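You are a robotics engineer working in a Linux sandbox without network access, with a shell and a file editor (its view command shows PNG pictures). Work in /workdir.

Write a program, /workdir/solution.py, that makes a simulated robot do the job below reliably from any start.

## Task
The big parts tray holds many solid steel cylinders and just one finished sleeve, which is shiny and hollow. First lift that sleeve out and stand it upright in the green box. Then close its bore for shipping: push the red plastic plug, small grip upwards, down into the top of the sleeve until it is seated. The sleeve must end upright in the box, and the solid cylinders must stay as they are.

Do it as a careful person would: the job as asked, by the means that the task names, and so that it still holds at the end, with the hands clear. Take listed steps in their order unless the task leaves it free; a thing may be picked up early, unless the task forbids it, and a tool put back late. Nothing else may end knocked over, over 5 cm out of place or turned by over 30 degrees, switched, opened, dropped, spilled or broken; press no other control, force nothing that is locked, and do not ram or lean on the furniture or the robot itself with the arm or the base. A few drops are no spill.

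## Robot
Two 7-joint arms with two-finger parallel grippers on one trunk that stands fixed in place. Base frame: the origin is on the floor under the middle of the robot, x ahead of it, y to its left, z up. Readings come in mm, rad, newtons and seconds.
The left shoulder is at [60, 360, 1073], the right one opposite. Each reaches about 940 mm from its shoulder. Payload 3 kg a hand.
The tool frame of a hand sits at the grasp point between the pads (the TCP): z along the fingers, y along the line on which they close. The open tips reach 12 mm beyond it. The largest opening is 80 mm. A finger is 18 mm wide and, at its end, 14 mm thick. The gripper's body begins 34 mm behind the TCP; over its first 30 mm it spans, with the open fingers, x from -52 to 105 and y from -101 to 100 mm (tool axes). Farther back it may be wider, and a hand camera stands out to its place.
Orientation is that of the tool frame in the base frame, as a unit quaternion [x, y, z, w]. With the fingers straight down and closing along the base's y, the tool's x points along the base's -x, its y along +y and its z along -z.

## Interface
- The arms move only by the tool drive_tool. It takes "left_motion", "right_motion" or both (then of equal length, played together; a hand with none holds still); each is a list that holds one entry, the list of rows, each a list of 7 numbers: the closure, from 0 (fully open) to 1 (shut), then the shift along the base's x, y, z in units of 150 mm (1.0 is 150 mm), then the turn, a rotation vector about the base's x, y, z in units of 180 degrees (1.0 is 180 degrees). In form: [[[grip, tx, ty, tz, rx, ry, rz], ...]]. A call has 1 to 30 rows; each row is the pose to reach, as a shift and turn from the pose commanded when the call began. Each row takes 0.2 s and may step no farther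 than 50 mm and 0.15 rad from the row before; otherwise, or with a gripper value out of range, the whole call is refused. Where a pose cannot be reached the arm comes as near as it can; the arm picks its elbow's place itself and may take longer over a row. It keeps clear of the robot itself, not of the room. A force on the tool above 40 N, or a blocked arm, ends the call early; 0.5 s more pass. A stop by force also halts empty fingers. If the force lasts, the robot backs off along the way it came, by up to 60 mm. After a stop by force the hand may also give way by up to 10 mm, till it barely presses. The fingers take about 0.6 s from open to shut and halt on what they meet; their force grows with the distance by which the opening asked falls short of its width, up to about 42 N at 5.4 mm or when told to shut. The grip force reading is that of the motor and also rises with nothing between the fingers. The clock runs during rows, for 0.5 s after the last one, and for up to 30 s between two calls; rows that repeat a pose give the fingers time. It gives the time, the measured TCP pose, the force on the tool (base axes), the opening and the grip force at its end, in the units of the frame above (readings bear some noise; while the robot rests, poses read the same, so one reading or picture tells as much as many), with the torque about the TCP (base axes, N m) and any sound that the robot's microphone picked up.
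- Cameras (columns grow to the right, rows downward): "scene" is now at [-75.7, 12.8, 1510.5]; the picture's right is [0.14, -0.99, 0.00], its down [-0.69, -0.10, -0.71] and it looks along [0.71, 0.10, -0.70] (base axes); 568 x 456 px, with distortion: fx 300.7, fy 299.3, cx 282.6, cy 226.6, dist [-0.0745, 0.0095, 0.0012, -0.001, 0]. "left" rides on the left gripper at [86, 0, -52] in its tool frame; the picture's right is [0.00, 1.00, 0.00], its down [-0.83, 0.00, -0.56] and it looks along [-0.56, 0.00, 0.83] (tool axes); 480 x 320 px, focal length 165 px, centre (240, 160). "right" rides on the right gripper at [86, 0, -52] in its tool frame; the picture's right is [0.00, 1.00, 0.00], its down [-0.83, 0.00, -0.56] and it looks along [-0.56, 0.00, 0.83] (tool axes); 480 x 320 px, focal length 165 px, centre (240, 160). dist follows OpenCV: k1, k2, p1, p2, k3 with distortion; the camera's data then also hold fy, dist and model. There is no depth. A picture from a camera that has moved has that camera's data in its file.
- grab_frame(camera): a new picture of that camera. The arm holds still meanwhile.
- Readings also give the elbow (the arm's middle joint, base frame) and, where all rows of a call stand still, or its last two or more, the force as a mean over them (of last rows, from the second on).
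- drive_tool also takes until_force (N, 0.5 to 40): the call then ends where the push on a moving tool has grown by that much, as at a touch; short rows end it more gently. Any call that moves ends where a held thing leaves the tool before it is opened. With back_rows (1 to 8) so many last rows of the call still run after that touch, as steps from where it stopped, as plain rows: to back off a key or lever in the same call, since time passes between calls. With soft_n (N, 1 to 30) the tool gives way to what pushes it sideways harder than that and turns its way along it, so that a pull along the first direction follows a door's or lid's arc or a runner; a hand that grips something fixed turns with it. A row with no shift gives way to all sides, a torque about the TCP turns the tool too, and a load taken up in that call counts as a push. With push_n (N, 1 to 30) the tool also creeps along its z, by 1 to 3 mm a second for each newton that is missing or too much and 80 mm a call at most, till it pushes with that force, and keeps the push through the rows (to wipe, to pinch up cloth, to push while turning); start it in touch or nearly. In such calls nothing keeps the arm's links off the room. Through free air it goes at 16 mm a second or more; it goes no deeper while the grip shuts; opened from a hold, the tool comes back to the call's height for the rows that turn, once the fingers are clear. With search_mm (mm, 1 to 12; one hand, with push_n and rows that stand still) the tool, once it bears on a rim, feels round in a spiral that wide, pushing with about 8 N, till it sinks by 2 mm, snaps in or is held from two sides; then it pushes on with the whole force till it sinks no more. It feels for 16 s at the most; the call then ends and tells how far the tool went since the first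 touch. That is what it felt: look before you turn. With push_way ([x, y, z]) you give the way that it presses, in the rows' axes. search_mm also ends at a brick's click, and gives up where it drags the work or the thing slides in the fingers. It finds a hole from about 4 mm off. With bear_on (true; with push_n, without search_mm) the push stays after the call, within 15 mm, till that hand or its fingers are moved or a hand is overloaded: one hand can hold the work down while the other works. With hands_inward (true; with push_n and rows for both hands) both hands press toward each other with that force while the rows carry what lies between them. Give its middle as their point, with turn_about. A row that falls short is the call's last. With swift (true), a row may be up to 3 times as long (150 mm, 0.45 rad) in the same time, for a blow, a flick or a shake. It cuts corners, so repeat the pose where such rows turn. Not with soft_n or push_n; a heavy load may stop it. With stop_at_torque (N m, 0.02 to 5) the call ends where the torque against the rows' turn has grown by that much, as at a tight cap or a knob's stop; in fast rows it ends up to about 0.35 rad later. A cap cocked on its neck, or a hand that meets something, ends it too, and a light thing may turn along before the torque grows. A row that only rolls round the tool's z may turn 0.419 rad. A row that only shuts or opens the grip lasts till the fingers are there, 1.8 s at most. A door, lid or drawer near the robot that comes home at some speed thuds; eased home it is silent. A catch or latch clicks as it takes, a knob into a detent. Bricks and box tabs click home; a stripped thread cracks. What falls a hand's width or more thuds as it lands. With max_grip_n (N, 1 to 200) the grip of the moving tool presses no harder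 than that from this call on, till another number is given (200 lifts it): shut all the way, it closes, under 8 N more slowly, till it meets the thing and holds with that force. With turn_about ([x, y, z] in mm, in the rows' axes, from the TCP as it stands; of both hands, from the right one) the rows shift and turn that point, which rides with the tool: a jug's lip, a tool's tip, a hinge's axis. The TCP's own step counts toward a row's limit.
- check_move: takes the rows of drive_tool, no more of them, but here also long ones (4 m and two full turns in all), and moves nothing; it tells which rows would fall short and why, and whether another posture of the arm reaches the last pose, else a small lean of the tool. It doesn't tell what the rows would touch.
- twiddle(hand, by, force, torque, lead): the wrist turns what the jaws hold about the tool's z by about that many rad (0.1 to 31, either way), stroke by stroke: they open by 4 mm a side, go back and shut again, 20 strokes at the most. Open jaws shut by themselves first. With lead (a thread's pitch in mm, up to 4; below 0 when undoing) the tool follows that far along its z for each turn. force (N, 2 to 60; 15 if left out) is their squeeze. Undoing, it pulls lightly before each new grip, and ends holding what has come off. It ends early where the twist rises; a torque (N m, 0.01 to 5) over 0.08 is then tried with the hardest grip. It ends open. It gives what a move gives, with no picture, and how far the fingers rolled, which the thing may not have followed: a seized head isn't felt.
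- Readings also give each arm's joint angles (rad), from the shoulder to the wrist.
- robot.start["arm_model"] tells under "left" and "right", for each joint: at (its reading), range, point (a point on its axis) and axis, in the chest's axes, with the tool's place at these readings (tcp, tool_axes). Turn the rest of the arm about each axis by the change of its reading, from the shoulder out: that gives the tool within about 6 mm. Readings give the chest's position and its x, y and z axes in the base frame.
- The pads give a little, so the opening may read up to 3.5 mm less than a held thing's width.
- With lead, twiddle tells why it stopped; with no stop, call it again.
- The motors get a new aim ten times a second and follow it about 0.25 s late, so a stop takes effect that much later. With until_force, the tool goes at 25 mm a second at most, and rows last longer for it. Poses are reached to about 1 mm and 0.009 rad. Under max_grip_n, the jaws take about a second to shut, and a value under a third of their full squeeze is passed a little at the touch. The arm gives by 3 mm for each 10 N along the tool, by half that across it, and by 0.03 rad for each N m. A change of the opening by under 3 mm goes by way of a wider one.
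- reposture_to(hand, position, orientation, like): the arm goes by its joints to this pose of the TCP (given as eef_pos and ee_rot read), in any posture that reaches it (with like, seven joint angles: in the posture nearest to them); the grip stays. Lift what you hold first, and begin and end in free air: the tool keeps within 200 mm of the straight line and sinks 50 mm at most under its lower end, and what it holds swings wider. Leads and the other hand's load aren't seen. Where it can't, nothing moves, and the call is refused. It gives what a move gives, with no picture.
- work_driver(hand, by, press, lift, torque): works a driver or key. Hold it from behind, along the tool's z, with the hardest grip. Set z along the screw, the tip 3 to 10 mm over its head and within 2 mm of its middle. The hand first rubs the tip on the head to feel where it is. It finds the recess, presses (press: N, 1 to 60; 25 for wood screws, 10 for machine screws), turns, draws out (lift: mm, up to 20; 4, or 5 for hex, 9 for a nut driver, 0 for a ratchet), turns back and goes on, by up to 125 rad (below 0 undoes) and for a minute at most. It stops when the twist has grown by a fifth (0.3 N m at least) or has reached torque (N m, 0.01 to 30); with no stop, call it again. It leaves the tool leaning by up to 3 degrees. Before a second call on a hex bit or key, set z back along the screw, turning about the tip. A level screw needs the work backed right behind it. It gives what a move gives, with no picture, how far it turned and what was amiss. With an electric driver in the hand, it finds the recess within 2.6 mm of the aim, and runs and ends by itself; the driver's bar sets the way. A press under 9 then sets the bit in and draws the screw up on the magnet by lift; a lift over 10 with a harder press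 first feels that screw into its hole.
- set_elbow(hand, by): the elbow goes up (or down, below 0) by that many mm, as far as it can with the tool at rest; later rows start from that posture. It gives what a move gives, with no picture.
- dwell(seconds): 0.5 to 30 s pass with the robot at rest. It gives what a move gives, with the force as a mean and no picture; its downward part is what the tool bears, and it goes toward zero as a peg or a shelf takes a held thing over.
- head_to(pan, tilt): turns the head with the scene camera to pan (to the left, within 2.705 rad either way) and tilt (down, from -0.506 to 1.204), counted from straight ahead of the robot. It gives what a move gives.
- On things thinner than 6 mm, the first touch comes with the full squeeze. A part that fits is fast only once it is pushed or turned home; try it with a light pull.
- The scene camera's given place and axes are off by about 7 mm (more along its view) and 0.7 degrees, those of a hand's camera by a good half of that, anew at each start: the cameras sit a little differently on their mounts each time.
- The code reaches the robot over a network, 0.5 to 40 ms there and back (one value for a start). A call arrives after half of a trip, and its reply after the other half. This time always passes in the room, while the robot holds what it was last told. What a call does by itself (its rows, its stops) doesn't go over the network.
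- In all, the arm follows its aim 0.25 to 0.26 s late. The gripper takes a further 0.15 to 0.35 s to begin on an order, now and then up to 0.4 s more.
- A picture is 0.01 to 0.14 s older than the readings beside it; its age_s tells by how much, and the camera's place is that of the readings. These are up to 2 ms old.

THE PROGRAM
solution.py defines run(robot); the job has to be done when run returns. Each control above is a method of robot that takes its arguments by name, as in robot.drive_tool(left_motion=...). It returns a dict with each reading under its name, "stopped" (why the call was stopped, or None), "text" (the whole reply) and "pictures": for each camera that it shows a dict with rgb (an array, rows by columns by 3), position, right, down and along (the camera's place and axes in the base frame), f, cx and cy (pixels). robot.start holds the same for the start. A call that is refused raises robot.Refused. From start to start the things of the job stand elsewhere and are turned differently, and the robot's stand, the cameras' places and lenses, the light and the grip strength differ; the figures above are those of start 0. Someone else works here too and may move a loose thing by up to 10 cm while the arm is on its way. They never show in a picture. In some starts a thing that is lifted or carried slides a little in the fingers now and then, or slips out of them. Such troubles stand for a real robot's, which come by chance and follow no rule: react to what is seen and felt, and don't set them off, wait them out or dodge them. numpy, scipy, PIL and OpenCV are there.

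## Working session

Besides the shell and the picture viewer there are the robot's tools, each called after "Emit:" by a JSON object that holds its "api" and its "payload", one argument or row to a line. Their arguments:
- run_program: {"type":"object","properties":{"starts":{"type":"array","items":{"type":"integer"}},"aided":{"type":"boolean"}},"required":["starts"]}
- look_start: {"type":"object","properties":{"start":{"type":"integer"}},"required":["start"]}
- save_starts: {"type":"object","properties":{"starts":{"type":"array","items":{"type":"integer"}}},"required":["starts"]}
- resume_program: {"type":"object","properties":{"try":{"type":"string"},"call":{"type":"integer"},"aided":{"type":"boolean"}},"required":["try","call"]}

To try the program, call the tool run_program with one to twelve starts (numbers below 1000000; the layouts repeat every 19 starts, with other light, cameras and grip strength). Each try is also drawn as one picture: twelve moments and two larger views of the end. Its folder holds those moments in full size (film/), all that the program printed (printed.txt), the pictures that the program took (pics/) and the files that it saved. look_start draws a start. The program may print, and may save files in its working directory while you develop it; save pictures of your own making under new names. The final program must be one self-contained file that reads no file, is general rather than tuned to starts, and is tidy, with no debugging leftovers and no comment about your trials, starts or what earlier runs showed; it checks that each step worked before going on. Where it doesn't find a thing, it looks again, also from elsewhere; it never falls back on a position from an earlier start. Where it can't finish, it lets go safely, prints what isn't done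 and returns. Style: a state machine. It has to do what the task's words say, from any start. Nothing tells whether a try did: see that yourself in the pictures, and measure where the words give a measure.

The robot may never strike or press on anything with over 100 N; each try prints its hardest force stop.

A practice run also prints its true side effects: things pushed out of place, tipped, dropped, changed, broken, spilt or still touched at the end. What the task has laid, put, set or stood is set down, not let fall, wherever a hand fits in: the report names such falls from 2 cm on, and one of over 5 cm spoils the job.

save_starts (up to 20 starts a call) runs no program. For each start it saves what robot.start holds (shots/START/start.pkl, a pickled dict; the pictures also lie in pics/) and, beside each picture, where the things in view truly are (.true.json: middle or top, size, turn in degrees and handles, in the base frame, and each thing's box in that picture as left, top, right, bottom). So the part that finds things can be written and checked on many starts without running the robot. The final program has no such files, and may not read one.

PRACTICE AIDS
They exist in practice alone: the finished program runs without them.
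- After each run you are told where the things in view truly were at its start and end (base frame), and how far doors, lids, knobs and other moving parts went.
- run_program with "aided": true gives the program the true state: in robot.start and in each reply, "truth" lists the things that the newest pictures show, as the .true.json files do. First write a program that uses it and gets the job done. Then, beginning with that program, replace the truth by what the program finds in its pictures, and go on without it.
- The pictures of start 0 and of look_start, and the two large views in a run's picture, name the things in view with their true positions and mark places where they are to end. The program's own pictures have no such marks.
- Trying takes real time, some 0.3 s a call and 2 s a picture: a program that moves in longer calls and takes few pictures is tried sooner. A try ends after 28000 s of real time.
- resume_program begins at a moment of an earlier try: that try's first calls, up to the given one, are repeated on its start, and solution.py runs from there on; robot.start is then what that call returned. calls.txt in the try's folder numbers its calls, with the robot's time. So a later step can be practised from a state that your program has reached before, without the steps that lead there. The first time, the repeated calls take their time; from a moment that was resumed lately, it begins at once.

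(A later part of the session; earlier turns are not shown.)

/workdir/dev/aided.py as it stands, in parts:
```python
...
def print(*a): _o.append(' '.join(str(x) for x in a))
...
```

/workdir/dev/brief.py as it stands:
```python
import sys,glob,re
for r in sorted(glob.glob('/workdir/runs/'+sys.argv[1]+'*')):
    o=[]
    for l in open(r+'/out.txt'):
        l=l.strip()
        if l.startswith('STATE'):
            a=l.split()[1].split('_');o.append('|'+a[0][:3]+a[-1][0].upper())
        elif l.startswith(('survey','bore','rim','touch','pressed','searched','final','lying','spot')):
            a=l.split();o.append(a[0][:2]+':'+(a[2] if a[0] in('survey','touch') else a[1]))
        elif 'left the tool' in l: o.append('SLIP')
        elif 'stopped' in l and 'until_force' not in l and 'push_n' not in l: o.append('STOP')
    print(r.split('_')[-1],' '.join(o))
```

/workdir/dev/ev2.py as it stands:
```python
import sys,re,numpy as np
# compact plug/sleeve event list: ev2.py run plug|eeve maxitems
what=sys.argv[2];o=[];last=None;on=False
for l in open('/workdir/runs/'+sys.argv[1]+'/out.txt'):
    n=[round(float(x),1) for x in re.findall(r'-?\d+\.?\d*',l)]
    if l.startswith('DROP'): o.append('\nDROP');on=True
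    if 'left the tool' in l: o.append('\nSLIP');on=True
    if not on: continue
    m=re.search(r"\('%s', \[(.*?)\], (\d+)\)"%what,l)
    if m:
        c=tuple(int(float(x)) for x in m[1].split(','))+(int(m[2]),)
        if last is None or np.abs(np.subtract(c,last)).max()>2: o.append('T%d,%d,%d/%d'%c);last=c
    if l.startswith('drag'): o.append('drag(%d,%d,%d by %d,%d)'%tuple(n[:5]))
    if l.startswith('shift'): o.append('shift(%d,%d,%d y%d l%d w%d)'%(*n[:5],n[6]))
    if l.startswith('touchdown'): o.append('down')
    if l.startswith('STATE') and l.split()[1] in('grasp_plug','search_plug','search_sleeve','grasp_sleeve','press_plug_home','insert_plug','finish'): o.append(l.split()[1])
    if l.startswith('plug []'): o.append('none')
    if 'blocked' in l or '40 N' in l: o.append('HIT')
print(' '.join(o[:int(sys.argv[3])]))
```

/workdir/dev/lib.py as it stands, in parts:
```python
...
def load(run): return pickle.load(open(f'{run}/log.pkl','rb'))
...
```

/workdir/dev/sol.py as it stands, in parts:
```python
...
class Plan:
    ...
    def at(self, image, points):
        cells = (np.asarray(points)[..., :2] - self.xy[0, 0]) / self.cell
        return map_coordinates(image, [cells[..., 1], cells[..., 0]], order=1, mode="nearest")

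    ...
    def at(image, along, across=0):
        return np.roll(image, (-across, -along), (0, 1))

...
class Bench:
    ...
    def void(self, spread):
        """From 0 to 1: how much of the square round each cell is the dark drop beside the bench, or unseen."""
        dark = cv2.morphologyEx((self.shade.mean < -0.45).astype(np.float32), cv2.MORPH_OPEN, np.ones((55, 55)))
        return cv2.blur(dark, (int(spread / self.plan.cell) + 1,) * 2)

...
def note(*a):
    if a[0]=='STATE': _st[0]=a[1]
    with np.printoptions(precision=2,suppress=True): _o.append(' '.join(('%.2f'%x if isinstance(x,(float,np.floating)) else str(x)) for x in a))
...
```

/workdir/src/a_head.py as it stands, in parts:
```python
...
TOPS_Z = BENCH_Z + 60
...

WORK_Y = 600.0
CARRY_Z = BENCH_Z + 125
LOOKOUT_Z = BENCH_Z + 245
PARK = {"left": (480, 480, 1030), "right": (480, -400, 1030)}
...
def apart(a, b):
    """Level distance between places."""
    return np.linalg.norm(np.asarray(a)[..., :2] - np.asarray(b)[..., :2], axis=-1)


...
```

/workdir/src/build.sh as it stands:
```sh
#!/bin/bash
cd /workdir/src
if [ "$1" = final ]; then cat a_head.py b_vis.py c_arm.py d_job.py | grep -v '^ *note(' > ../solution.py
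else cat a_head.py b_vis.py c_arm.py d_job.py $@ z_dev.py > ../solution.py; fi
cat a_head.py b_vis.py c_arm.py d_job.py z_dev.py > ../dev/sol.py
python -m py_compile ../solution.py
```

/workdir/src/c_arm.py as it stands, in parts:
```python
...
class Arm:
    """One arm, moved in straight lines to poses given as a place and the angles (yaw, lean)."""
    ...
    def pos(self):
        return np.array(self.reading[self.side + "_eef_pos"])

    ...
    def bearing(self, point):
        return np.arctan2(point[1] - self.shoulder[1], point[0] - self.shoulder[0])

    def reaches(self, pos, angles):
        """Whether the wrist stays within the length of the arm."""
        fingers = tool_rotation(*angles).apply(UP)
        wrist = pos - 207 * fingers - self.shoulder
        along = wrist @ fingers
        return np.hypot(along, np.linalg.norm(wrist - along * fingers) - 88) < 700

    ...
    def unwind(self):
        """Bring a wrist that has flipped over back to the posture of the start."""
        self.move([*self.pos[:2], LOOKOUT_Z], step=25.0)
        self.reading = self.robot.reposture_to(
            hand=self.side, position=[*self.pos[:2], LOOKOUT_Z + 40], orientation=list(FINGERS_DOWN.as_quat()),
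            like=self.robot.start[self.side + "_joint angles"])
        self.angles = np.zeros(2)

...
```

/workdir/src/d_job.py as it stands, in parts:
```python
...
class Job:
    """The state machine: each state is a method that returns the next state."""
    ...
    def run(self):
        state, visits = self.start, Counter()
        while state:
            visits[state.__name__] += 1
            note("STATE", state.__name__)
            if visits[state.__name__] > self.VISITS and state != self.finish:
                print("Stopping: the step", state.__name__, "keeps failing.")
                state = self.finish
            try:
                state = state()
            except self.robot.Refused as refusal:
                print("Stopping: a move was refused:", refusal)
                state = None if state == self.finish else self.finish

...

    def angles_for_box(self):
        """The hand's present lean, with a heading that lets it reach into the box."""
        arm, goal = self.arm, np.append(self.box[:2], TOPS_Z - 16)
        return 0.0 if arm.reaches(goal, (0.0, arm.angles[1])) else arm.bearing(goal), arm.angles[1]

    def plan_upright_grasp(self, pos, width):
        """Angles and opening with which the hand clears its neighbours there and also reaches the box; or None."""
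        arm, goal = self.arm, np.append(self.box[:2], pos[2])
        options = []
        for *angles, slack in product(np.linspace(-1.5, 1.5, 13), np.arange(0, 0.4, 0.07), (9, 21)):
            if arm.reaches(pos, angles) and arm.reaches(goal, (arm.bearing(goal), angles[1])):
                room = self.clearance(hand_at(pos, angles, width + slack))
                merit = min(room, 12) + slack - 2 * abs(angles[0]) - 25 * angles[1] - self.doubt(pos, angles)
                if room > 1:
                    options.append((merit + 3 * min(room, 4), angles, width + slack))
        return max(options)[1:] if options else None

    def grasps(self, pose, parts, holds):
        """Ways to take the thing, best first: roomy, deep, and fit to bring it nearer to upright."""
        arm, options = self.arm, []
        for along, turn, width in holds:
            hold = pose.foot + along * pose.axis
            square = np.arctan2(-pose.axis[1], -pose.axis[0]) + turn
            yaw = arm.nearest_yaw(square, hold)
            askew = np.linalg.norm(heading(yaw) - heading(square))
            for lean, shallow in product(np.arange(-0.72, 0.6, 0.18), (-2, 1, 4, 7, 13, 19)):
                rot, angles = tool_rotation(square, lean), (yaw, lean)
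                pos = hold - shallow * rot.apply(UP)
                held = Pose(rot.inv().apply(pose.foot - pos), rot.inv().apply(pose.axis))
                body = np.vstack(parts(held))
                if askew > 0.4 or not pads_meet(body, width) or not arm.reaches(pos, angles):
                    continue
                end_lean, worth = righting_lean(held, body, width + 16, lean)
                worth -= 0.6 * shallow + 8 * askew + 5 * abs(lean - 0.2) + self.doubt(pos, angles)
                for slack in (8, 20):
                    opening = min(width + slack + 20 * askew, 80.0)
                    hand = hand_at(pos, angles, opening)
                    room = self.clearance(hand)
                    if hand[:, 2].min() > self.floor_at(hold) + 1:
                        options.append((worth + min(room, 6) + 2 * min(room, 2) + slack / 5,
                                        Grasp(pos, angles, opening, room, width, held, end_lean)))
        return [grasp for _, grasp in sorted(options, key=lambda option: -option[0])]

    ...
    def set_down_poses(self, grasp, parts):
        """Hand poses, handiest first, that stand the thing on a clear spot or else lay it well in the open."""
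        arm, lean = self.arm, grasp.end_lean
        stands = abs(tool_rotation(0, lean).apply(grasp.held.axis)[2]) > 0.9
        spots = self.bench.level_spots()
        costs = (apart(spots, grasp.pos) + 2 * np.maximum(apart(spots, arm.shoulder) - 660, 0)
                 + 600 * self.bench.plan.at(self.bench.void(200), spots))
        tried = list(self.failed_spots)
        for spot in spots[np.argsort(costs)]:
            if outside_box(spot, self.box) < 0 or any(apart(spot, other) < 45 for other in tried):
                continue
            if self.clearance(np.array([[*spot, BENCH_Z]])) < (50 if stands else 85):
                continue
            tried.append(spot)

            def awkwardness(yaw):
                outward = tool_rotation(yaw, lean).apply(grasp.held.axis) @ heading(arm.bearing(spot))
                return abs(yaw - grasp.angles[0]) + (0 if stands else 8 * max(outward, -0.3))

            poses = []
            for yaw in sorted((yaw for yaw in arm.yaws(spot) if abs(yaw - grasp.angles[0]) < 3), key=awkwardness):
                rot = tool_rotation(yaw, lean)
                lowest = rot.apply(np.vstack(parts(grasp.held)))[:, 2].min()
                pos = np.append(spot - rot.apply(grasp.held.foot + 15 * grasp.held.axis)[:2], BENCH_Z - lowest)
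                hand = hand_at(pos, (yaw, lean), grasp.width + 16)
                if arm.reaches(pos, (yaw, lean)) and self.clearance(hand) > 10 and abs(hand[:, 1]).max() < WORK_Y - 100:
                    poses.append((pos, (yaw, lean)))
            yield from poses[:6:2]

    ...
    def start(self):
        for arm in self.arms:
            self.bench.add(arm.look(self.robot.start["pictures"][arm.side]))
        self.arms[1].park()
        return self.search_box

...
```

Emit:
{"api": "run_program", "payload": {
  "starts": [111,112,113,114,115,116,117,118,119,120,121,122],
  "aided": true
}}

```text
start 111: the program ran to its end; ended at 356 s after 198 calls; force stops 0; side effects: none; picture: runs/029_start111/film.png
truly, at the start (base frame, mm): turned sleeve middle [773.0, -209.0, 769.0], turned -141.0 degrees; pass box top [458.0, 23.0, 739.0], turned 59.0 degrees; bore plug middle [478.0, 421.0, 753.0], turned -108.0 degrees; sleeve bore top [773.0, -209.0, 780.0], turned 136.0 degrees; parts box middle [458.0, 23.0, 762.0], turned 59.0 degrees; steel blank middle [717.0, 169.0, 765.0], turned 123.0 degrees; steel blank middle [717.0, 277.0, 765.0], turned -68.0 degrees; steel blank middle [716.0, 99.0, 765.0], turned 153.0 degrees; steel blank middle [716.0, -10.0, 765.0], turned -166.0 degrees; steel blank middle [717.0, -79.0, 765.0], turned 84.0 degrees; steel blank middle [824.0, 169.0, 765.0], turned -58.0 degrees; steel blank middle [824.0, 278.0, 765.0], turned -100.0 degrees; steel blank middle [825.0, 99.0, 765.0], turned -33.0 degrees
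truly, at the end (base frame, mm): turned sleeve middle [462.0, 21.0, 768.0], turned 74.0 degrees; pass box top [458.0, 23.0, 739.0], turned 59.0 degrees; bore plug middle [461.0, 21.0, 797.0], turned -116.0 degrees; sleeve bore top [462.0, 21.0, 779.0], turned -9.0 degrees; steel blank middle [717.0, 277.0, 765.0], turned -68.0 degrees; parts scale middle [785.0, 630.0, 744.0], turned -90.0 degrees
truly, parts that move: parts scale tare button slides from 0 (shut) to 2 (open) mm: -0 at the start, -0 to -0 on the way, -0 at the end

start 112: the program ran to its end; ended at 132 s after 81 calls; force stops 0; side effects: none; picture: runs/029_start112/film.png
truly, at the start (base frame, mm): turned sleeve middle [873.0, -198.0, 764.0], turned 124.0 degrees; pass box top [583.0, 131.0, 739.0], turned -58.0 degrees; bore plug middle [518.0, 377.0, 753.0], turned 58.0 degrees; sleeve bore top [873.0, -198.0, 775.0], turned 41.0 degrees; steel blank middle [767.0, 227.0, 765.0], turned -68.0 degrees; parts box middle [583.0, 131.0, 762.0], turned -58.0 degrees; steel blank middle [767.0, 119.0, 765.0], turned 123.0 degrees; steel blank middle [766.0, 49.0, 765.0], turned 153.0 degrees; steel blank middle [874.0, 228.0, 765.0], turned -100.0 degrees; steel blank middle [874.0, 119.0, 765.0], turned -58.0 degrees; steel blank middle [875.0, 49.0, 765.0], turned -33.0 degrees; steel blank middle [940.0, 226.0, 765.0], turned 49.0 degrees; parts scale tare button middle [749.0, 525.0, 754.0], slid to -0.0 (shut 0.0, open 2.0); steel blank middle [766.0, -60.0, 765.0], turned -166.0 degrees; steel blank middle [940.0, 120.0, 765.0], turned 119.0 degrees
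truly, at the end (base frame, mm): turned sleeve middle [585.0, 132.0, 768.0], turned 153.0 degrees; pass box top [583.0, 131.0, 739.0], turned -58.0 degrees; bore plug middle [585.0, 132.0, 797.0], turned 59.0 degrees; sleeve bore top [585.0, 132.0, 779.0], turned 69.0 degrees
truly, parts that move: parts scale tare button slides from 0 (shut) to 2 (open) mm: -0 at the start, -0 to -0 on the way, -0 at the end

start 113: the program ran to its end; ended at 103 s after 69 calls; force stops 0; side effects: none; picture: runs/029_start113/film.png
truly, at the start (base frame, mm): turned sleeve middle [792.0, -361.0, 764.0], turned 59.0 degrees; pass box top [631.0, 133.0, 739.0], turned 120.0 degrees; bore plug middle [479.0, 172.0, 753.0], turned 52.0 degrees; sleeve bore top [792.0, -361.0, 775.0], turned -25.0 degrees; parts box middle [631.0, 133.0, 762.0], turned 120.0 degrees; steel blank middle [766.0, 99.0, 765.0], turned 153.0 degrees; steel blank middle [767.0, 169.0, 765.0], turned 123.0 degrees; steel blank middle [766.0, -10.0, 765.0], turned -166.0 degrees; steel blank middle [767.0, 277.0, 765.0], turned -68.0 degrees; steel blank middle [875.0, 99.0, 765.0], turned -33.0 degrees; steel blank middle [874.0, 169.0, 765.0], turned -58.0 degrees; steel blank middle [767.0, -79.0, 765.0], turned 84.0 degrees; steel blank middle [875.0, -10.0, 765.0], turned 91.0 degrees; steel blank middle [874.0, 278.0, 765.0], turned -100.0 degrees; steel blank middle [941.0, 99.0, 765.0], turned -144.0 degrees; steel blank middle [940.0, 170.0, 765.0], turned 119.0 degrees
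truly, at the end (base frame, mm): turned sleeve middle [637.0, 133.0, 768.0], turned 59.0 degrees; pass box top [631.0, 133.0, 739.0], turned 119.0 degrees; bore plug middle [638.0, 133.0, 797.0], turned 50.0 degrees; sleeve bore top [637.0, 133.0, 779.0], turned -25.0 degrees; steel blank middle [767.0, 277.0, 765.0], turned -68.0 degrees
truly, parts that move: parts scale tare button slides from 0 (shut) to 2 (open) mm: -0 at the start, -0 to -0 on the way, -0 at the end

start 114: the program ran to its end; ended at 111 s after 69 calls; force stops 0; side effects: none; picture: runs/029_start114/film.png
truly, at the start (base frame, mm): turned sleeve middle [690.0, -233.0, 769.0], turned -88.0 degrees; pass box top [529.0, 46.0, 739.0], turned 106.0 degrees; bore plug middle [351.0, 190.0, 753.0], turned 3.0 degrees; sleeve bore top [690.0, -233.0, 780.0], turned -172.0 degrees; steel blank middle [667.0, 169.0, 765.0], turned 123.0 degrees; steel blank middle [666.0, 99.0, 765.0], turned 153.0 degrees; steel blank middle [667.0, 277.0, 765.0], turned -68.0 degrees; steel blank middle [774.0, 168.0, 765.0], turned -58.0 degrees; steel blank middle [775.0, 99.0, 765.0], turned -33.0 degrees; steel blank middle [666.0, -11.0, 765.0], turned -166.0 degrees; parts box middle [529.0, 46.0, 762.0], turned 106.0 degrees; steel blank middle [774.0, 277.0, 765.0], turned -100.0 degrees; steel blank middle [840.0, 169.0, 765.0], turned 119.0 degrees; steel blank middle [841.0, 99.0, 765.0], turned -144.0 degrees; steel blank middle [775.0, -10.0, 765.0], turned 91.0 degrees; steel blank middle [840.0, 276.0, 765.0], turned 49.0 degrees
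truly, at the end (base frame, mm): turned sleeve middle [532.0, 44.0, 768.0], turned -88.0 degrees; pass box top [529.0, 46.0, 739.0], turned 106.0 degrees; bore plug middle [532.0, 44.0, 797.0], turned 6.0 degrees; sleeve bore top [532.0, 44.0, 779.0], turned -171.0 degrees; steel blank middle [667.0, 277.0, 765.0], turned -68.0 degrees; parts scale middle [735.0, 630.0, 744.0], turned -90.0 degrees; steel blank middle [774.0, 277.0, 765.0], turned -100.0 degrees; steel blank middle [667.0, 169.0, 765.0], turned 123.0 degrees
truly, parts that move: parts scale tare button slides from 0 (shut) to 2 (open) mm: -0 at the start, -0 to -0 on the way, -0 at the end

start 115: the program ran to its end; ended at 289 s after 165 calls; force stops 0; side effects: none; picture: runs/029_start115/film.png
truly, at the start (base frame, mm): turned sleeve middle [776.0, -413.0, 764.0], turned -23.0 degrees; pass box top [592.0, -44.0, 739.0], turned -10.0 degrees; bore plug middle [508.0, 93.0, 753.0], turned -90.0 degrees; sleeve bore top [776.0, -413.0, 775.0], turned -106.0 degrees; parts box middle [592.0, -44.0, 762.0], turned -10.0 degrees; steel blank middle [716.0, 49.0, 765.0], turned 153.0 degrees; steel blank middle [717.0, 119.0, 765.0], turned 123.0 degrees; steel blank middle [716.0, -61.0, 765.0], turned -166.0 degrees; steel blank middle [717.0, -129.0, 765.0], turned 84.0 degrees; steel blank middle [717.0, 227.0, 765.0], turned -68.0 degrees; steel blank middle [825.0, 49.0, 765.0], turned -33.0 degrees; steel blank middle [824.0, 118.0, 765.0], turned -58.0 degrees; steel blank middle [825.0, -60.0, 765.0], turned 91.0 degrees; steel blank middle [891.0, -417.0, 765.0], turned -89.0 degrees
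truly, at the end (base frame, mm): turned sleeve middle [596.0, -45.0, 768.0], turned -74.0 degrees; pass box top [592.0, -44.0, 739.0], turned -10.0 degrees; bore plug middle [597.0, -45.0, 797.0], turned -90.0 degrees; sleeve bore top [596.0, -45.0, 779.0], turned -158.0 degrees; parts scale tare button middle [699.0, 525.0, 754.0], slid to -0.0 (shut 0.0, open 2.0); parts scale middle [785.0, 580.0, 744.0], turned -90.0 degrees; steel blank middle [717.0, 227.0, 765.0], turned -68.0 degrees; steel blank middle [717.0, -129.0, 765.0], turned 84.0 degrees; setting master middle [710.0, 760.0, 765.0], turned 180.0 degrees
truly, parts that move: parts scale tare button slides from 0 (shut) to 2 (open) mm: -0 at the start, -0 to -0 on the way, -0 at the end

start 116: the program ran to its end; ended at 92 s after 56 calls; force stops 0; side effects: none; picture: runs/029_start116/film.png
truly, at the start (base frame, mm): turned sleeve middle [647.0, -375.0, 769.0], turned 153.0 degrees; pass box top [502.0, 143.0, 739.0], turned -68.0 degrees; bore plug middle [380.0, 322.0, 753.0], turned 10.0 degrees; sleeve bore top [647.0, -375.0, 780.0], turned 69.0 degrees; parts box middle [502.0, 143.0, 762.0], turned -68.0 degrees; steel blank middle [667.0, -79.0, 765.0], turned 84.0 degrees; steel blank middle [666.0, 99.0, 765.0], turned 153.0 degrees; steel blank middle [667.0, 169.0, 765.0], turned 123.0 degrees; steel blank middle [666.0, -10.0, 765.0], turned -166.0 degrees; steel blank middle [667.0, 277.0, 765.0], turned -68.0 degrees; steel blank middle [775.0, -81.0, 765.0], turned 173.0 degrees; steel blank middle [775.0, 99.0, 765.0], turned -33.0 degrees; steel blank middle [774.0, 169.0, 765.0], turned -58.0 degrees; steel blank middle [841.0, -259.0,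 765.0], turned 130.0 degrees; steel blank middle [842.0, -188.0, 765.0], turned 5.0 degrees; steel blank middle [841.0, -367.0, 765.0], turned -89.0 degrees
truly, at the end (base frame, mm): turned sleeve middle [504.0, 143.0, 768.0], turned 153.0 degrees; pass box top [502.0, 143.0, 739.0], turned -68.0 degrees; bore plug middle [503.0, 144.0, 797.0], turned 11.0 degrees; sleeve bore top [504.0, 143.0, 779.0], turned 69.0 degrees; steel blank middle [667.0, 277.0, 765.0], turned -68.0 degrees; parts scale middle [735.0, 630.0, 744.0], turned -90.0 degrees; parts box middle [502.0, 143.0, 762.0], turned -68.0 degrees; steel blank middle [774.0, 278.0, 765.0], turned -100.0 degrees; steel blank middle [841.0, -367.0, 765.0], turned -89.0 degrees
truly, parts that move: parts scale tare button slides from 0 (shut) to 2 (open) mm: -0 at the start, -0 to -0 on the way, -0 at the end

start 117: the program ran to its end; ended at 247 s after 150 calls; force stops 0; side effects: none; picture: runs/029_start117/film.png
truly, at the start (base frame, mm): turned sleeve middle [749.0, -317.0, 764.0], turned 156.0 degrees; pass box top [472.0, 113.0, 739.0], turned -138.0 degrees; bore plug middle [581.0, 289.0, 753.0], turned -2.0 degrees; sleeve bore top [749.0, -317.0, 775.0], turned 72.0 degrees; steel blank middle [666.0, 149.0, 765.0], turned 153.0 degrees; steel blank middle [667.0, 219.0, 765.0], turned 123.0 degrees; steel blank middle [666.0, 40.0, 765.0], turned -166.0 degrees; steel blank middle [667.0, 327.0, 765.0], turned -68.0 degrees; steel blank middle [775.0, 149.0, 765.0], turned -33.0 degrees; steel blank middle [774.0, 219.0, 765.0], turned -58.0 degrees; parts box middle [472.0, 113.0, 762.0], turned -138.0 degrees; steel blank middle [775.0, 40.0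, 765.0], turned 91.0 degrees; steel blank middle [667.0, -29.0, 765.0], turned 84.0 degrees; steel blank middle [774.0, 328.0, 765.0], turned -100.0 degrees; steel blank middle [841.0, 149.0, 765.0], turned -144.0 degrees; steel blank middle [840.0, 220.0, 765.0], turned 119.0 degrees
truly, at the end (base frame, mm): turned sleeve middle [477.0, 113.0, 768.0], turned 74.0 degrees; pass box top [472.0, 113.0, 739.0], turned -138.0 degrees; bore plug middle [477.0, 112.0, 797.0], turned -4.0 degrees; sleeve bore top [477.0, 113.0, 779.0], turned -9.0 degrees; steel blank middle [667.0, 327.0, 765.0], turned -68.0 degrees; steel blank middle [667.0, 219.0, 765.0], turned 123.0 degrees; steel blank middle [774.0, 328.0, 765.0], turned -100.0 degrees; parts scale middle [735.0, 680.0, 744.0], turned -90.0 degrees; steel blank middle [842.0, -387.0, 765.0], turned -33.0 degrees
truly, parts that move: parts scale tare button slides from 0 (shut) to 2 (open) mm: -0 at the start, -0 to -0 on the way, -0 at the end

start 118: the program ran to its end; ended at 394 s after 214 calls; force stops 0; side effects: none; picture: runs/029_start118/film.png
truly, at the start (base frame, mm): turned sleeve middle [673.0, -368.0, 764.0], turned 117.0 degrees; pass box top [374.0, 41.0, 739.0], turned 151.0 degrees; bore plug middle [400.0, 226.0, 753.0], turned 168.0 degrees; sleeve bore top [673.0, -368.0, 775.0], turned 34.0 degrees; steel blank middle [667.0, 119.0, 765.0], turned 123.0 degrees; steel blank middle [667.0, 227.0, 765.0], turned -68.0 degrees; steel blank middle [666.0, 49.0, 765.0], turned 153.0 degrees; steel blank middle [667.0, -129.0, 765.0], turned 84.0 degrees; steel blank middle [841.0, -417.0, 765.0], turned -89.0 degrees; parts box middle [374.0, 41.0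, 762.0], turned 151.0 degrees; steel blank middle [841.0, -310.0, 765.0], turned 130.0 degrees; steel blank middle [841.0, -488.0, 765.0], turned -33.0 degrees; steel blank middle [774.0, 118.0, 765.0], turned -58.0 degrees; steel blank middle [666.0, -61.0, 765.0], turned -166.0 degrees; steel blank middle [774.0, 227.0, 765.0], turned -100.0 degrees; steel blank middle [775.0, 49.0, 765.0], turned -33.0 degrees
truly, at the end (base frame, mm): turned sleeve middle [376.0, 40.0, 768.0], turned 45.0 degrees; pass box top [374.0, 41.0, 739.0], turned 151.0 degrees; bore plug middle [376.0, 41.0, 797.0], turned 169.0 degrees; sleeve bore top [376.0, 40.0, 779.0], turned -39.0 degrees; parts scale middle [735.0, 580.0, 744.0], turned -90.0 degrees; steel blank middle [667.0, 227.0, 765.0], turned -68.0 degrees; steel blank middle [667.0, -129.0, 765.0], turned 84.0 degrees; setting master middle [660.0, 760.0, 765.0], turned 180.0 degrees; steel blank middle [841.0, -417.0, 765.0], turned -89.0 degrees
truly, parts that move: parts scale tare button slides from 0 (shut) to 2 (open) mm: -0 at the start, -0 to -0 on the way, -0 at the end

start 119: the program ran to its end; ended at 89 s after 59 calls; force stops 0; side effects: none; picture: runs/029_start119/film.png
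truly, at the start (base frame, mm): turned sleeve middle [797.0, -208.0, 769.0], turned 170.0 degrees; pass box top [449.0, 260.0, 739.0], turned 108.0 degrees; bore plug middle [596.0, 337.0, 753.0], turned -57.0 degrees; sleeve bore top [797.0, -208.0, 780.0], turned 86.0 degrees; parts box middle [449.0, 260.0, 762.0], turned 108.0 degrees; steel blank middle [717.0, -79.0, 765.0], turned 84.0 degrees; steel blank middle [717.0, 277.0, 765.0], turned -68.0 degrees; steel blank middle [716.0, -11.0, 765.0], turned -166.0 degrees; steel blank middle [717.0, 169.0, 765.0], turned 123.0 degrees; steel blank middle [825.0, -81.0, 765.0], turned 173.0 degrees; steel blank middle [716.0, 99.0, 765.0], turned 153.0 degrees; steel blank middle [825.0, -10.0, 765.0], turned 91.0 degrees; steel blank middle [824.0, 277.0, 765.0], turned -100.0 degrees; steel blank middle [892.0, -189.0, 765.0], turned 5.0 degrees; steel blank middle [824.0, 168.0, 765.0], turned -58.0 degrees; steel blank middle [891.0, -80.0, 765.0], turned -32.0 degrees
truly, at the end (base frame, mm): turned sleeve middle [453.0, 261.0, 768.0], turned 169.0 degrees; pass box top [449.0, 260.0, 739.0], turned 108.0 degrees; bore plug middle [453.0, 261.0, 797.0], turned -60.0 degrees; sleeve bore top [453.0, 261.0, 779.0], turned 86.0 degrees; parts box middle [449.0, 260.0, 762.0], turned 108.0 degrees; parts scale tare button middle [699.0, 575.0, 754.0], slid to -0.0 (shut 0.0, open 2.0); steel blank middle [717.0, 277.0, 765.0], turned -68.0 degrees; parts scale middle [785.0, 630.0, 744.0], turned -90.0 degrees
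truly, parts that move: parts scale tare button slides from 0 (shut) to 2 (open) mm: -0 at the start, -0 to -0 on the way, -0 at the end

start 120: the program ran to its end; ended at 102 s after 66 calls; force stops 0; side effects: none; picture: runs/029_start120/film.png
truly, at the start (base frame, mm): turned sleeve middle [742.0, -365.0, 769.0], turned -175.0 degrees; pass box top [497.0, 43.0, 739.0], turned 49.0 degrees; bore plug middle [669.0, 349.0, 753.0], turned -71.0 degrees; sleeve bore top [742.0, -365.0, 780.0], turned 101.0 degrees; steel blank middle [766.0, 98.0, 765.0], turned 153.0 degrees; steel blank middle [767.0, 169.0, 765.0], turned 123.0 degrees; parts box middle [497.0, 43.0, 762.0], turned 49.0 degrees; steel blank middle [766.0, -11.0, 765.0], turned -166.0 degrees; steel blank middle [767.0, 277.0, 765.0], turned -68.0 degrees; steel blank middle [767.0, -79.0, 765.0], turned 84.0 degrees; steel blank middle [875.0, 99.0, 765.0], turned -33.0 degrees; steel blank middle [874.0, 168.0, 765.0], turned -58.0 degrees
truly, at the end (base frame, mm): turned sleeve middle [499.0, 41.0, 768.0], turned -175.0 degrees; pass box top [497.0, 43.0, 739.0], turned 49.0 degrees; bore plug middle [499.0, 41.0, 797.0], turned -76.0 degrees; sleeve bore top [499.0, 41.0, 779.0], turned 101.0 degrees; steel blank middle [767.0, 277.0, 765.0], turned -68.0 degrees
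truly, parts that move: parts scale tare button slides from 0 (shut) to 2 (open) mm: -0 at the start, -0 to -0 on the way, -0 at the end

start 121: the program ran to its end; ended at 90 s after 55 calls; force stops 0; side effects: none; picture: runs/029_start121/film.png
truly, at the start (base frame, mm): turned sleeve middle [765.0, -348.0, 764.0], turned 174.0 degrees; pass box top [563.0, 143.0, 739.0], turned 159.0 degrees; bore plug middle [534.0, 273.0, 753.0], turned 31.0 degrees; sleeve bore top [765.0, -348.0, 775.0], turned 91.0 degrees; parts box middle [563.0, 143.0, 762.0], turned 159.0 degrees; steel blank middle [767.0, 227.0, 765.0], turned -68.0 degrees; steel blank middle [767.0, 119.0, 765.0], turned 123.0 degrees; steel blank middle [767.0, -129.0, 765.0], turned 84.0 degrees; steel blank middle [766.0, 48.0, 765.0], turned 153.0 degrees; steel blank middle [766.0, -61.0, 765.0], turned -166.0 degrees; steel blank middle [874.0, 227.0, 765.0], turned -100.0 degrees; steel blank middle [874.0, 118.0, 765.0], turned -58.0 degrees; steel blank middle [875.0, -131.0, 765.0], turned 173.0 degrees; steel blank middle [875.0, 49.0, 765.0], turned -33.0 degrees
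truly, at the end (base frame, mm): turned sleeve middle [565.0, 143.0, 768.0], turned 173.0 degrees; pass box top [563.0, 143.0, 739.0], turned 159.0 degrees; bore plug middle [566.0, 143.0, 797.0], turned 6.0 degrees; sleeve bore top [565.0, 143.0, 779.0], turned 90.0 degrees; parts box middle [563.0, 143.0, 762.0], turned 159.0 degrees
truly, parts that move: parts scale tare button slides from 0 (shut) to 2 (open) mm: -0 at the start, -0 to -0 on the way, -0 at the end

start 122: the program ran to its end; ended at 90 s after 57 calls; force stops 0; side effects: none; picture: runs/029_start122/film.png
truly, at the start (base frame, mm): turned sleeve middle [745.0, -207.0, 764.0], turned -3.0 degrees; pass box top [470.0, 255.0, 739.0], turned -121.0 degrees; bore plug middle [636.0, 245.0, 753.0], turned 143.0 degrees; sleeve bore top [745.0, -207.0, 775.0], turned -87.0 degrees; parts box middle [470.0, 255.0, 762.0], turned -121.0 degrees; steel blank middle [717.0, 219.0, 765.0], turned 123.0 degrees; steel blank middle [717.0, 327.0, 765.0], turned -68.0 degrees; steel blank middle [716.0, 149.0, 765.0], turned 153.0 degrees; steel blank middle [716.0, 39.0, 765.0], turned -166.0 degrees; steel blank middle [825.0, 218.0, 765.0], turned -58.0 degrees; steel blank middle [891.0, -317.0, 765.0], turned -89.0 degrees; steel blank middle [824.0, 327.0, 765.0], turned -100.0 degrees; steel blank middle [825.0, 149.0, 765.0], turned -33.0 degrees; steel blank middle [717.0, -29.0, 765.0], turned 84.0 degrees; steel blank middle [892.0, -388.0, 765.0], turned -33.0 degrees; steel blank middle [891.0, -210.0, 765.0], turned 130.0 degrees
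truly, at the end (base frame, mm): turned sleeve middle [473.0, 253.0, 768.0], turned -4.0 degrees; pass box top [470.0, 255.0, 739.0], turned -121.0 degrees; bore plug middle [474.0, 253.0, 797.0], turned 142.0 degrees; sleeve bore top [473.0, 253.0, 779.0], turned -88.0 degrees; parts box middle [470.0, 255.0, 762.0], turned -121.0 degrees; parts scale tare button middle [699.0, 625.0, 754.0], slid to -0.0 (shut 0.0, open 2.0); steel blank middle [717.0, 327.0, 765.0], turned -68.0 degrees; steel blank middle [717.0, 219.0, 765.0], turned 123.0 degrees
truly, parts that move: parts scale tare button slides from 0 (shut) to 2 (open) mm: -0 at the start, -0 to -0 on the way, -0 at the end
```

```bash
cd /workdir; python dev/brief.py 029 | sed -e 's/su:[^ ]* //g; s/|staS |seaB //; s/bo:[^ ]* //g; s/ly:[^ ]* //g' | cut -c1-900; for s in 111 115 117 118; do python dev/ev2.py 029_start$s eeve 70 | fold -w 220; done
```

```text
start111 |seaS |appS |graS |carS SLIP |appS |appS |seaS |appS |shiS to:True |appS |graS |appS |shiS SLIP |appS |shiS to:True |appS |graS SLIP |appS |shiS to:True |appS |shiS to:True |appS |graS |carS |setD |cheS ri:0.57 |seaP |cheS ri:0.60 |appP |graP |carP ri:0.71 |insP to:13.32 |cheP fi:[461.3 |finF
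start112 |seaS |appS |graS |appS |appS |seaS |appS |graS |carS |setD |cheS ri:0.53 |seaP |cheS ri:0.71 |appP |graP |carP ri:0.57 |insP to:18.17 |cheP fi:[584.35 |finF
start113 |seaS |appS |graS |appS |graS |carS |setD |cheS ri:0.53 |seaP |cheS ri:0.76 |appP |graP |carP ri:-9.00 |aimP ri:0.81 |insP to:18.75 |cheP fi:[637.62 |finF
start114 |seaS |appS |graS SLIP |appS |graS |carS |setD |cheS ri:0.69 |seaP |cheS ri:0.79 |appP |graP |carP ri:-0.05 |aimP ri:0.80 |insP to:17.64 |cheP fi:[531.66 |finF
start115 |seaS |appS |graS |carS SLIP |appS |shiS SLIP |appS |shiS |appS |shiS to:True |appS |shiS SLIP |appS |shiS SLIP |appS |shiS to:True |appS |graS SLIP |appS |graS |carS |setD |cheS ri:0.59 |seaP |cheS ri:0.54 |appP |graP |carP ri:0.66 |insP to:17.40 |cheP fi:[596.6 |finF
start116 |seaS |appS |graS |carS |setD |cheS ri:0.54 |seaP |cheS ri:0.61 |appP |graP |carP ri:0.53 |insP to:17.44 |cheP fi:[503.48 |finF
start117 |seaS |appS |graS |appS |graS SLIP |appS |graS |carS SLIP |appS |shiS SLIP |appS |shiS to:True |appS |shiS SLIP |appS |shiS to:True |appS |graS |carS |setD |cheS ri:0.49 |seaP |cheS ri:0.54 |appP |graP |carP ri:0.82 |insP to:17.97 |cheP fi:[476.26 |finF
start118 |seaS |appS |graS |appS |graS SLIP |appS |graS |appS |shiS to:True |appS |shiS to:True |appS |shiS to:True SLIP |appS |shiS SLIP |appS |shiS to:True |appS |shiS to:True |appS |graS SLIP |appS |graS |carS |setD |cheS ri:0.60 |seaP |cheS ri:0.62 |appP |graP |carP ri:0.63 |insP to:15.58 |cheP fi:[376.18 |finF
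start119 |seaS |appS |graS |carS |setD |cheS ri:0.85 |seaP |cheS ri:0.78 |appP |graP |carP ri:-0.07 |aimP ri:0.76 |insP to:17.18 |cheP fi:[453.26 |finF
start120 |seaS |appS |graS |carS |setD |cheS ri:0.67 |seaP |cheS ri:0.65 |appP |graP |appP |graP |carP ri:0.82 |insP to:16.17 |cheP fi:[498.86 |finF
start121 |seaS |appS |graS |carS |setD |cheS ri:0.63 |seaP |cheS ri:0.72 |appP |graP |carP ri:0.63 |insP to:16.60 |cheP fi:[565.51 |finF
start122 |seaS |appS |graS |carS |setD |cheS ri:0.75 |seaP |cheS ri:0.60 |appP |graP |carP ri:-0.05 |aimP ri:0.62 |insP to:17.17 |cheP fi:[474.48 |finF

SLIP T771,-161,752/90 search_sleeve shift(765,-148,752 y107 l20 w34) down T761,-279,764/0 grasp_sleeve T769,-339,752/90 shift(766,-339,750 y97 l10 w34) 
SLIP T763,-364,755/85 shift(763,-362,750 y92 l10 w34) down T759,-337,764/0 grasp_sleeve 
SLIP T797,-304,752/90 shift(785,-313,752 y40 l20 w34) down T748,-309,752/90 shift(736,-296,750 y-50 l10 w34) down T757,-453,764/0 grasp_sleeve T462,22,849/0 T462,21,768/0 search_plug grasp_plug insert_plug finish

SLIP T790,-369,752/90 shift(791,-371,758 y114 l20 w34) 
SLIP T787,-368,752/90 shift(790,-370,764 y116 l20 w34) T771,-338,752/90 shift(770,-337,750 y42 l10 w58) down T755,-353,752/90 shift(746,-366,750 y57 l10 w34) 
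SLIP T764,-368,752/90 shift(771,-381,750 y120 l10 w34) 
SLIP shift(771,-383,750 y117 l10 w34) down T758,-356,764/0 grasp_sleeve 
SLIP T761,-356,764/0 grasp_sleeve T597,-46,845/0 T596,-45,768/0 search_plug grasp_plug insert_plug finish

SLIP T718,-243,764/0 grasp_sleeve 
SLIP T698,-69,752/90 shift(698,-84,753 y92 l10 w34) 
SLIP shift(699,-83,753 y90 l10 w34) down T686,-234,752/90 shift(698,-239,752 y-20 l20 w34) 
SLIP T722,-218,752/90 shift(708,-210,750 y-27 l10 w34) down T678,-298,764/0 grasp_sleeve T478,109,849/0 T477,113,768/0 search_plug grasp_plug insert_plug finish

SLIP T755,-354,764/0 grasp_sleeve T767,-314,755/85 shift(768,-314,752 y152 l-41 w58) down T564,105,752/90 shift(561,108,750 y-40 l10 w58) down T565,115,752/90 shift(557,134,758 y-82 l30 w34) down 
SLIP T562,100,752/90 shift(559,117,755 y-82 l30 w34) 
SLIP T557,115,752/90 shift(564,116,763 y7 l-30 w34) down T534,113,752/90 shift(535,112,750 y-172 l10 w34) down T577,199,764/0 grasp_sleeve 
SLIP T579,215,764/0 grasp_sleeve T370,41,846/0 T376,41,768/0 search_plug grasp_plug insert_plug finish
```

```bash
cd /workdir; python - <<'E'
import re
for run,pat in (('029_start111',r"\[76[01]\.0, -279\.0, 764"),('029_start118',r"\[755\.0, -354\.0, 764")):
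    L=open(f'runs/{run}/out.txt').read().split('\n')
    i=next(k for k,l in enumerate(L) if re.search(pat,l))
    print(run)
    for l in L[i-2:i+24]: print(re.sub(r", \('plug.*|array|np.float64",'',l)[:200])
E
```

```text
029_start111
   101.9 r [803.0, -281.7, 879.0] [4.0, 2.0, -0.0] F [-0.9, 0.6, -0.2] op 55.70  
   103.1 r [804.9, -282.5, 879.6] [-0.0, 0.0, -0.0] F [0.5, 0.0, 0.5] op 55.70  
   pic 17 right [('eeve', [761.0, -279.0, 764.0], 0)
bore 3.06 [ 758.01 -279.45]
lying -3.75 [ 796.9  -265.78  752.  ] 202.29
STATE grasp_sleeve
   105.0 r [757.2, -278.9, 821.2] [-0.0, 0.0, 0.0] F [0.4, 0.2, 0.4] op 55.70  
   pic 18 right [('eeve', [761.0, -279.0, 764.0], 0)
bore 6.08 [ 756.65 -278.77]
crown 0.42 0.27 0.67
   108.8 r [759.4, -280.8, 775.4] [0.0, 0.0, 0.0] F [0.4, 0.5, -0.6] op 55.70 {'until_force': 5} 
   110.9 r [759.4, -280.6, 775.5] [0.0, 0.0, 0.0] F [-0.5, 1.3, 0.8] op 34.30  
   112.9 r [759.4, -280.8, 860.3] [-0.0, 0.0, 0.0] F [0.0, 0.6, -0.4] op 0.00  
   115.0 r [759.4, -280.8, 860.4] [-0.0, 0.0, 0.0] F [-0.1, -0.1, 0.7] op 50.20  
STATE approach_sleeve
   116.2 r [803.7, -280.8, 879.3] [0.0, 0.0, 0.0] F [0.5, -0.7, -0.5] op 56.40  
   pic 19 right [('eeve', [769.0, -339.0, 752.0], 90)
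bore -4.37 [ 837.56 -216.85]
lying 1.12 [ 769.38 -345.36  752.  ] 280.00
   117.9 r [813.0, -339.2, 880.3] [-0.0, 0.0, 0.0] F [-0.2, 0.2, -0.4] op 56.40  
   pic 20 right [('eeve', [769.0, -339.0, 752.0], 90)
bore -4.81 [ 769.2  -333.41]
lying 2.15 [ 767.   -340.39  752.  ] 277.71
STATE shift_sleeve
shift [ 766.84 -339.18  750.03] [97.71 10.31] 54.00 34.00 to [ 760.74 -345.37  766.53] [ 97.9  -64.74] 787.30
   122.5 r [767.4, -338.9, 860.8] [98.0, -10.0, -0.0] F [-0.2, -0.5, 0.1] op 54.60  
029_start118
STATE approach_sleeve
   41.8 r [794.9, -355.0, 879.5] [0.0, -0.0, 0.0] F [0.1, -0.1, 0.0] op 56.30  
   pic 12 right [('eeve', [755.0, -354.0, 764.0], 0)
bore 4.47 [ 752.04 -353.27]
lying -4.12 [ 766.35 -320.39  752.  ] -2.29
STATE grasp_sleeve
   43.6 r [751.6, -354.1, 821.1] [-0.0, -0.0, -0.0] F [0.0, -0.2, 0.4] op 54.90  
   pic 13 right [('eeve', [755.0, -354.0, 764.0], 0)
bore 7.23 [ 749.91 -353.51]
crown 0.27 0.22 0.98
   47.4 r [752.9, -352.3, 776.7] [0.0, 0.0, 0.0] F [-0.1, 0.3, 0.1] op 54.90 {'until_force': 5} 
   49.3 r [753.0, -352.4, 776.9] [-0.0, 0.0, -0.0] F [0.2, -0.6, -0.4] op 34.00  
   51.2 r [752.9, -351.2, 858.8] [0.0, 0.0, 0.0] F [0.1, -0.2, 0.8] op 0.00  
   53.3 r [752.8, -351.1, 858.6] [0.0, -0.0, -0.0] F [0.4, -0.1, -0.3] op 49.70  
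STATE approach_sleeve
   54.4 r [798.4, -350.2, 878.9] [0.0, 0.0, 0.0] F [0.2, -0.7, 0.5] op 55.80  
   pic 14 right [('eeve', [767.0, -314.0, 755.0], 85)
bore -2.27 [ 801.23 -275.19]
lying 8.39 [ 768.37 -309.08  752.  ] 62.29
   55.8 r [811.1, -314.6, 880.3] [0.0, -0.0, 0.0] F [0.3, -0.1, 0.0] op 55.80  
   pic 15 right [('eeve', [767.0, -314.0, 755.0], 85)
bore -3.34 [ 805.66 -263.84]
lying 4.07 [ 769.59 -313.91  752.  ] 62.29
STATE shift_sleeve
shift [ 768.33 -314.88  752.75] [152.29 -41.25] 78.00 58.00 to [568.71 110.98 752.72] [138.87 -41.25] 860.00
   61.5 r [778.3, -315.4, 866.7] [115.0, 31.0, -0.0] F [-0.3, -0.1, -0.1] op 77.70  
```

```bash
cd /workdir; python - <<'E'
p='src/d_job.py';s=open(p).read()
s=s.replace('''    def angles_for_box(self):
        """The hand's present lean, with a heading that lets it reach into the box."""
        arm, goal = self.arm, np.append(self.box[:2], TOPS_Z - 16)
        return 0.0 if arm.reaches(goal, (0.0, arm.angles[1])) else arm.bearing(goal), arm.angles[1]
''','''    def reaches_box(self, arm, lean, yaw=None):
        return arm.reaches(np.append(self.box[:2], TOPS_Z - 18), (arm.bearing(self.box) if yaw is None else yaw, lean))

    def angles_for_box(self):
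        """The hand's present lean, with a heading that lets it reach into the box."""
        arm, lean = self.arm, self.arm.angles[1]
        return 0.0 if self.reaches_box(arm, lean, 0.0) else arm.bearing(self.box), lean
''')
s=s.replace('''        arm, goal = self.arm, np.append(self.box[:2], pos[2])
        options = []
        for *angles, slack in product(np.linspace(-1.5, 1.5, 13), np.arange(0, 0.4, 0.07), (9, 21)):
            if arm.reaches(pos, angles) and arm.reaches(goal, (arm.bearing(goal), angles[1])):
''','''        arm, options = self.arm, []
        for *angles, slack in product(np.linspace(-1.5, 1.5, 13), np.linspace(0, GRASP_LEAN, 6), (9, 21)):
            if arm.reaches(pos, angles) and self.reaches_box(arm, angles[1]):
''')
s=s.replace('''        costs = (apart(spots, grasp.pos) + 2 * np.maximum(apart(spots, arm.shoulder) - 660, 0)
                 + 600 * self.bench.plan.at(self.bench.void(200), spots))
''','''        takers = [other for other in self.arms if self.reaches_box(other, GRASP_LEAN)] or [arm]
        onward = np.min([apart(spots, taker.shoulder) for taker in takers], axis=0)
        costs = (apart(spots, grasp.pos) + 2 * np.maximum(apart(spots, arm.shoulder) - 660, 0)
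                 + 6 * np.maximum(onward - 780, 0) + 600 * self.bench.plan.at(self.bench.void(200), spots))
''')
s=s.replace('''            except self.robot.Refused as refusal:
                print("Stopping: a move was refused:", refusal)
''','''            except Exception as error:
                note("ERROR", __import__("traceback").format_exc())
                print("Stopping: the step", state.__name__, "could not be carried out:", repr(error))
''')
open(p,'w').write(s)
p='src/a_head.py';s=open(p).read()
s=s.replace("WORK_Y = 600.0\n","WORK_Y = 600.0\nGRASP_LEAN = 0.35\n")
open(p,'w').write(s)
p='src/c_arm.py';s=open(p).read()
s=s.replace("back to the posture of the start.","back to its first posture.")
open(p,'w').write(s)
E
cat > src/p7.py <<'E'

class _H(Job):
    def reaches_box(s,arm,lean,yaw=None): return arm.side=='left' and Job.reaches_box(s,arm,lean,yaw)
    def use_arm(s,*places):
        places=[np.array([645,315.]) if p is s.box else p for p in places]
        return Job.use_arm(s,*places)
    def search_plug(s): return None
def run(robot): _H(robot).run()
E
src/build.sh p7.py; cat dev/fake.py | head -30; cd dev; python - <<'E'
import pickle,numpy as np,sol
class R: pass
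r=R();r.start=pickle.load(open('/workdir/shots/0/start.pkl','rb'))
a=sol.Arm(r,'right');print(a.shoulder)
for lean in (0,.14,.35):
    print(lean,max(d for d in range(500,1000) if a.reaches(np.array([60+d,-360,777.]),(0,lean))))
E
```

```text
import sys;sys.path.insert(0,'/workdir/dev')
from lib import *
import sol
class FakeRobot:
    Refused=KeyError
    def __init__(s,start): s.start=start;s.r=dict(start);s.path=[]
    def check_move(s,**k): return {'text':'every row is in reach'}
    def drive_tool(s,**k):
        h='left' if 'left_motion' in k else 'right';row=np.array(k[h+'_motion'][0][-1]);r=dict(s.r)
        r[h+'_eef_pos']=np.array(r[h+'_eef_pos'])+150*row[1:4];r[h+'_ee_rot']=(Rotation.from_rotvec(row[4:]*np.pi)*Rotation.from_quat(r[h+'_ee_rot'])).as_quat()
        r[h+'_opening']=34 if row[0]==1 else 80*(1-row[0]);r['stopped']=None;s.r=r;s.path.append((r[h+'_eef_pos'],));return r
def job(run):
    L,get=views(run);R=FakeRobot(L[0]['r']);j=sol.Job(R)
    for c in('left','right'): j.bench.add(get(0,c))
    for i in [i for i,e in enumerate(L) if e['tag'] in('search_sleeve','before')][:5]: j.bench.add(get(i))
    t=[tru(e,'pass box') for e in L if tru(e,'pass box')][0];j.box=np.array([*t['top'][:2],np.radians(t['yaw'])])
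    j.plug=sol.Pose(np.array([tru(e,'bore plug') for e in L if tru(e,'bore plug')][0]['centre'])-[0,0,18],sol.UP)
    return j,R,L
def mapimg(j):
    im=np.clip(np.exp(j.bench.shade.mean)*200,0,255);im=np.dstack([im,im,im*(1-j.bench.void(1))+255*j.bench.void(1)]).astype(np.uint8).copy()
    px=lambda p:tuple(np.int32((np.asarray(p)[:2]-j.bench.plan.xy[0,0])/2.5).tolist())
    for b in j.bench.blanks: cv2.circle(im,px(b),7,(200,120,0),-1)
    cv2.polylines(im,[cv2.convexHull(np.int32([px(c) for c in sol.box_corners(*j.box)]))],True,(0,160,0),2)
    return im,px
[  60.  -360.  1072.9]
0 782
0.14 808
0.35 841
```

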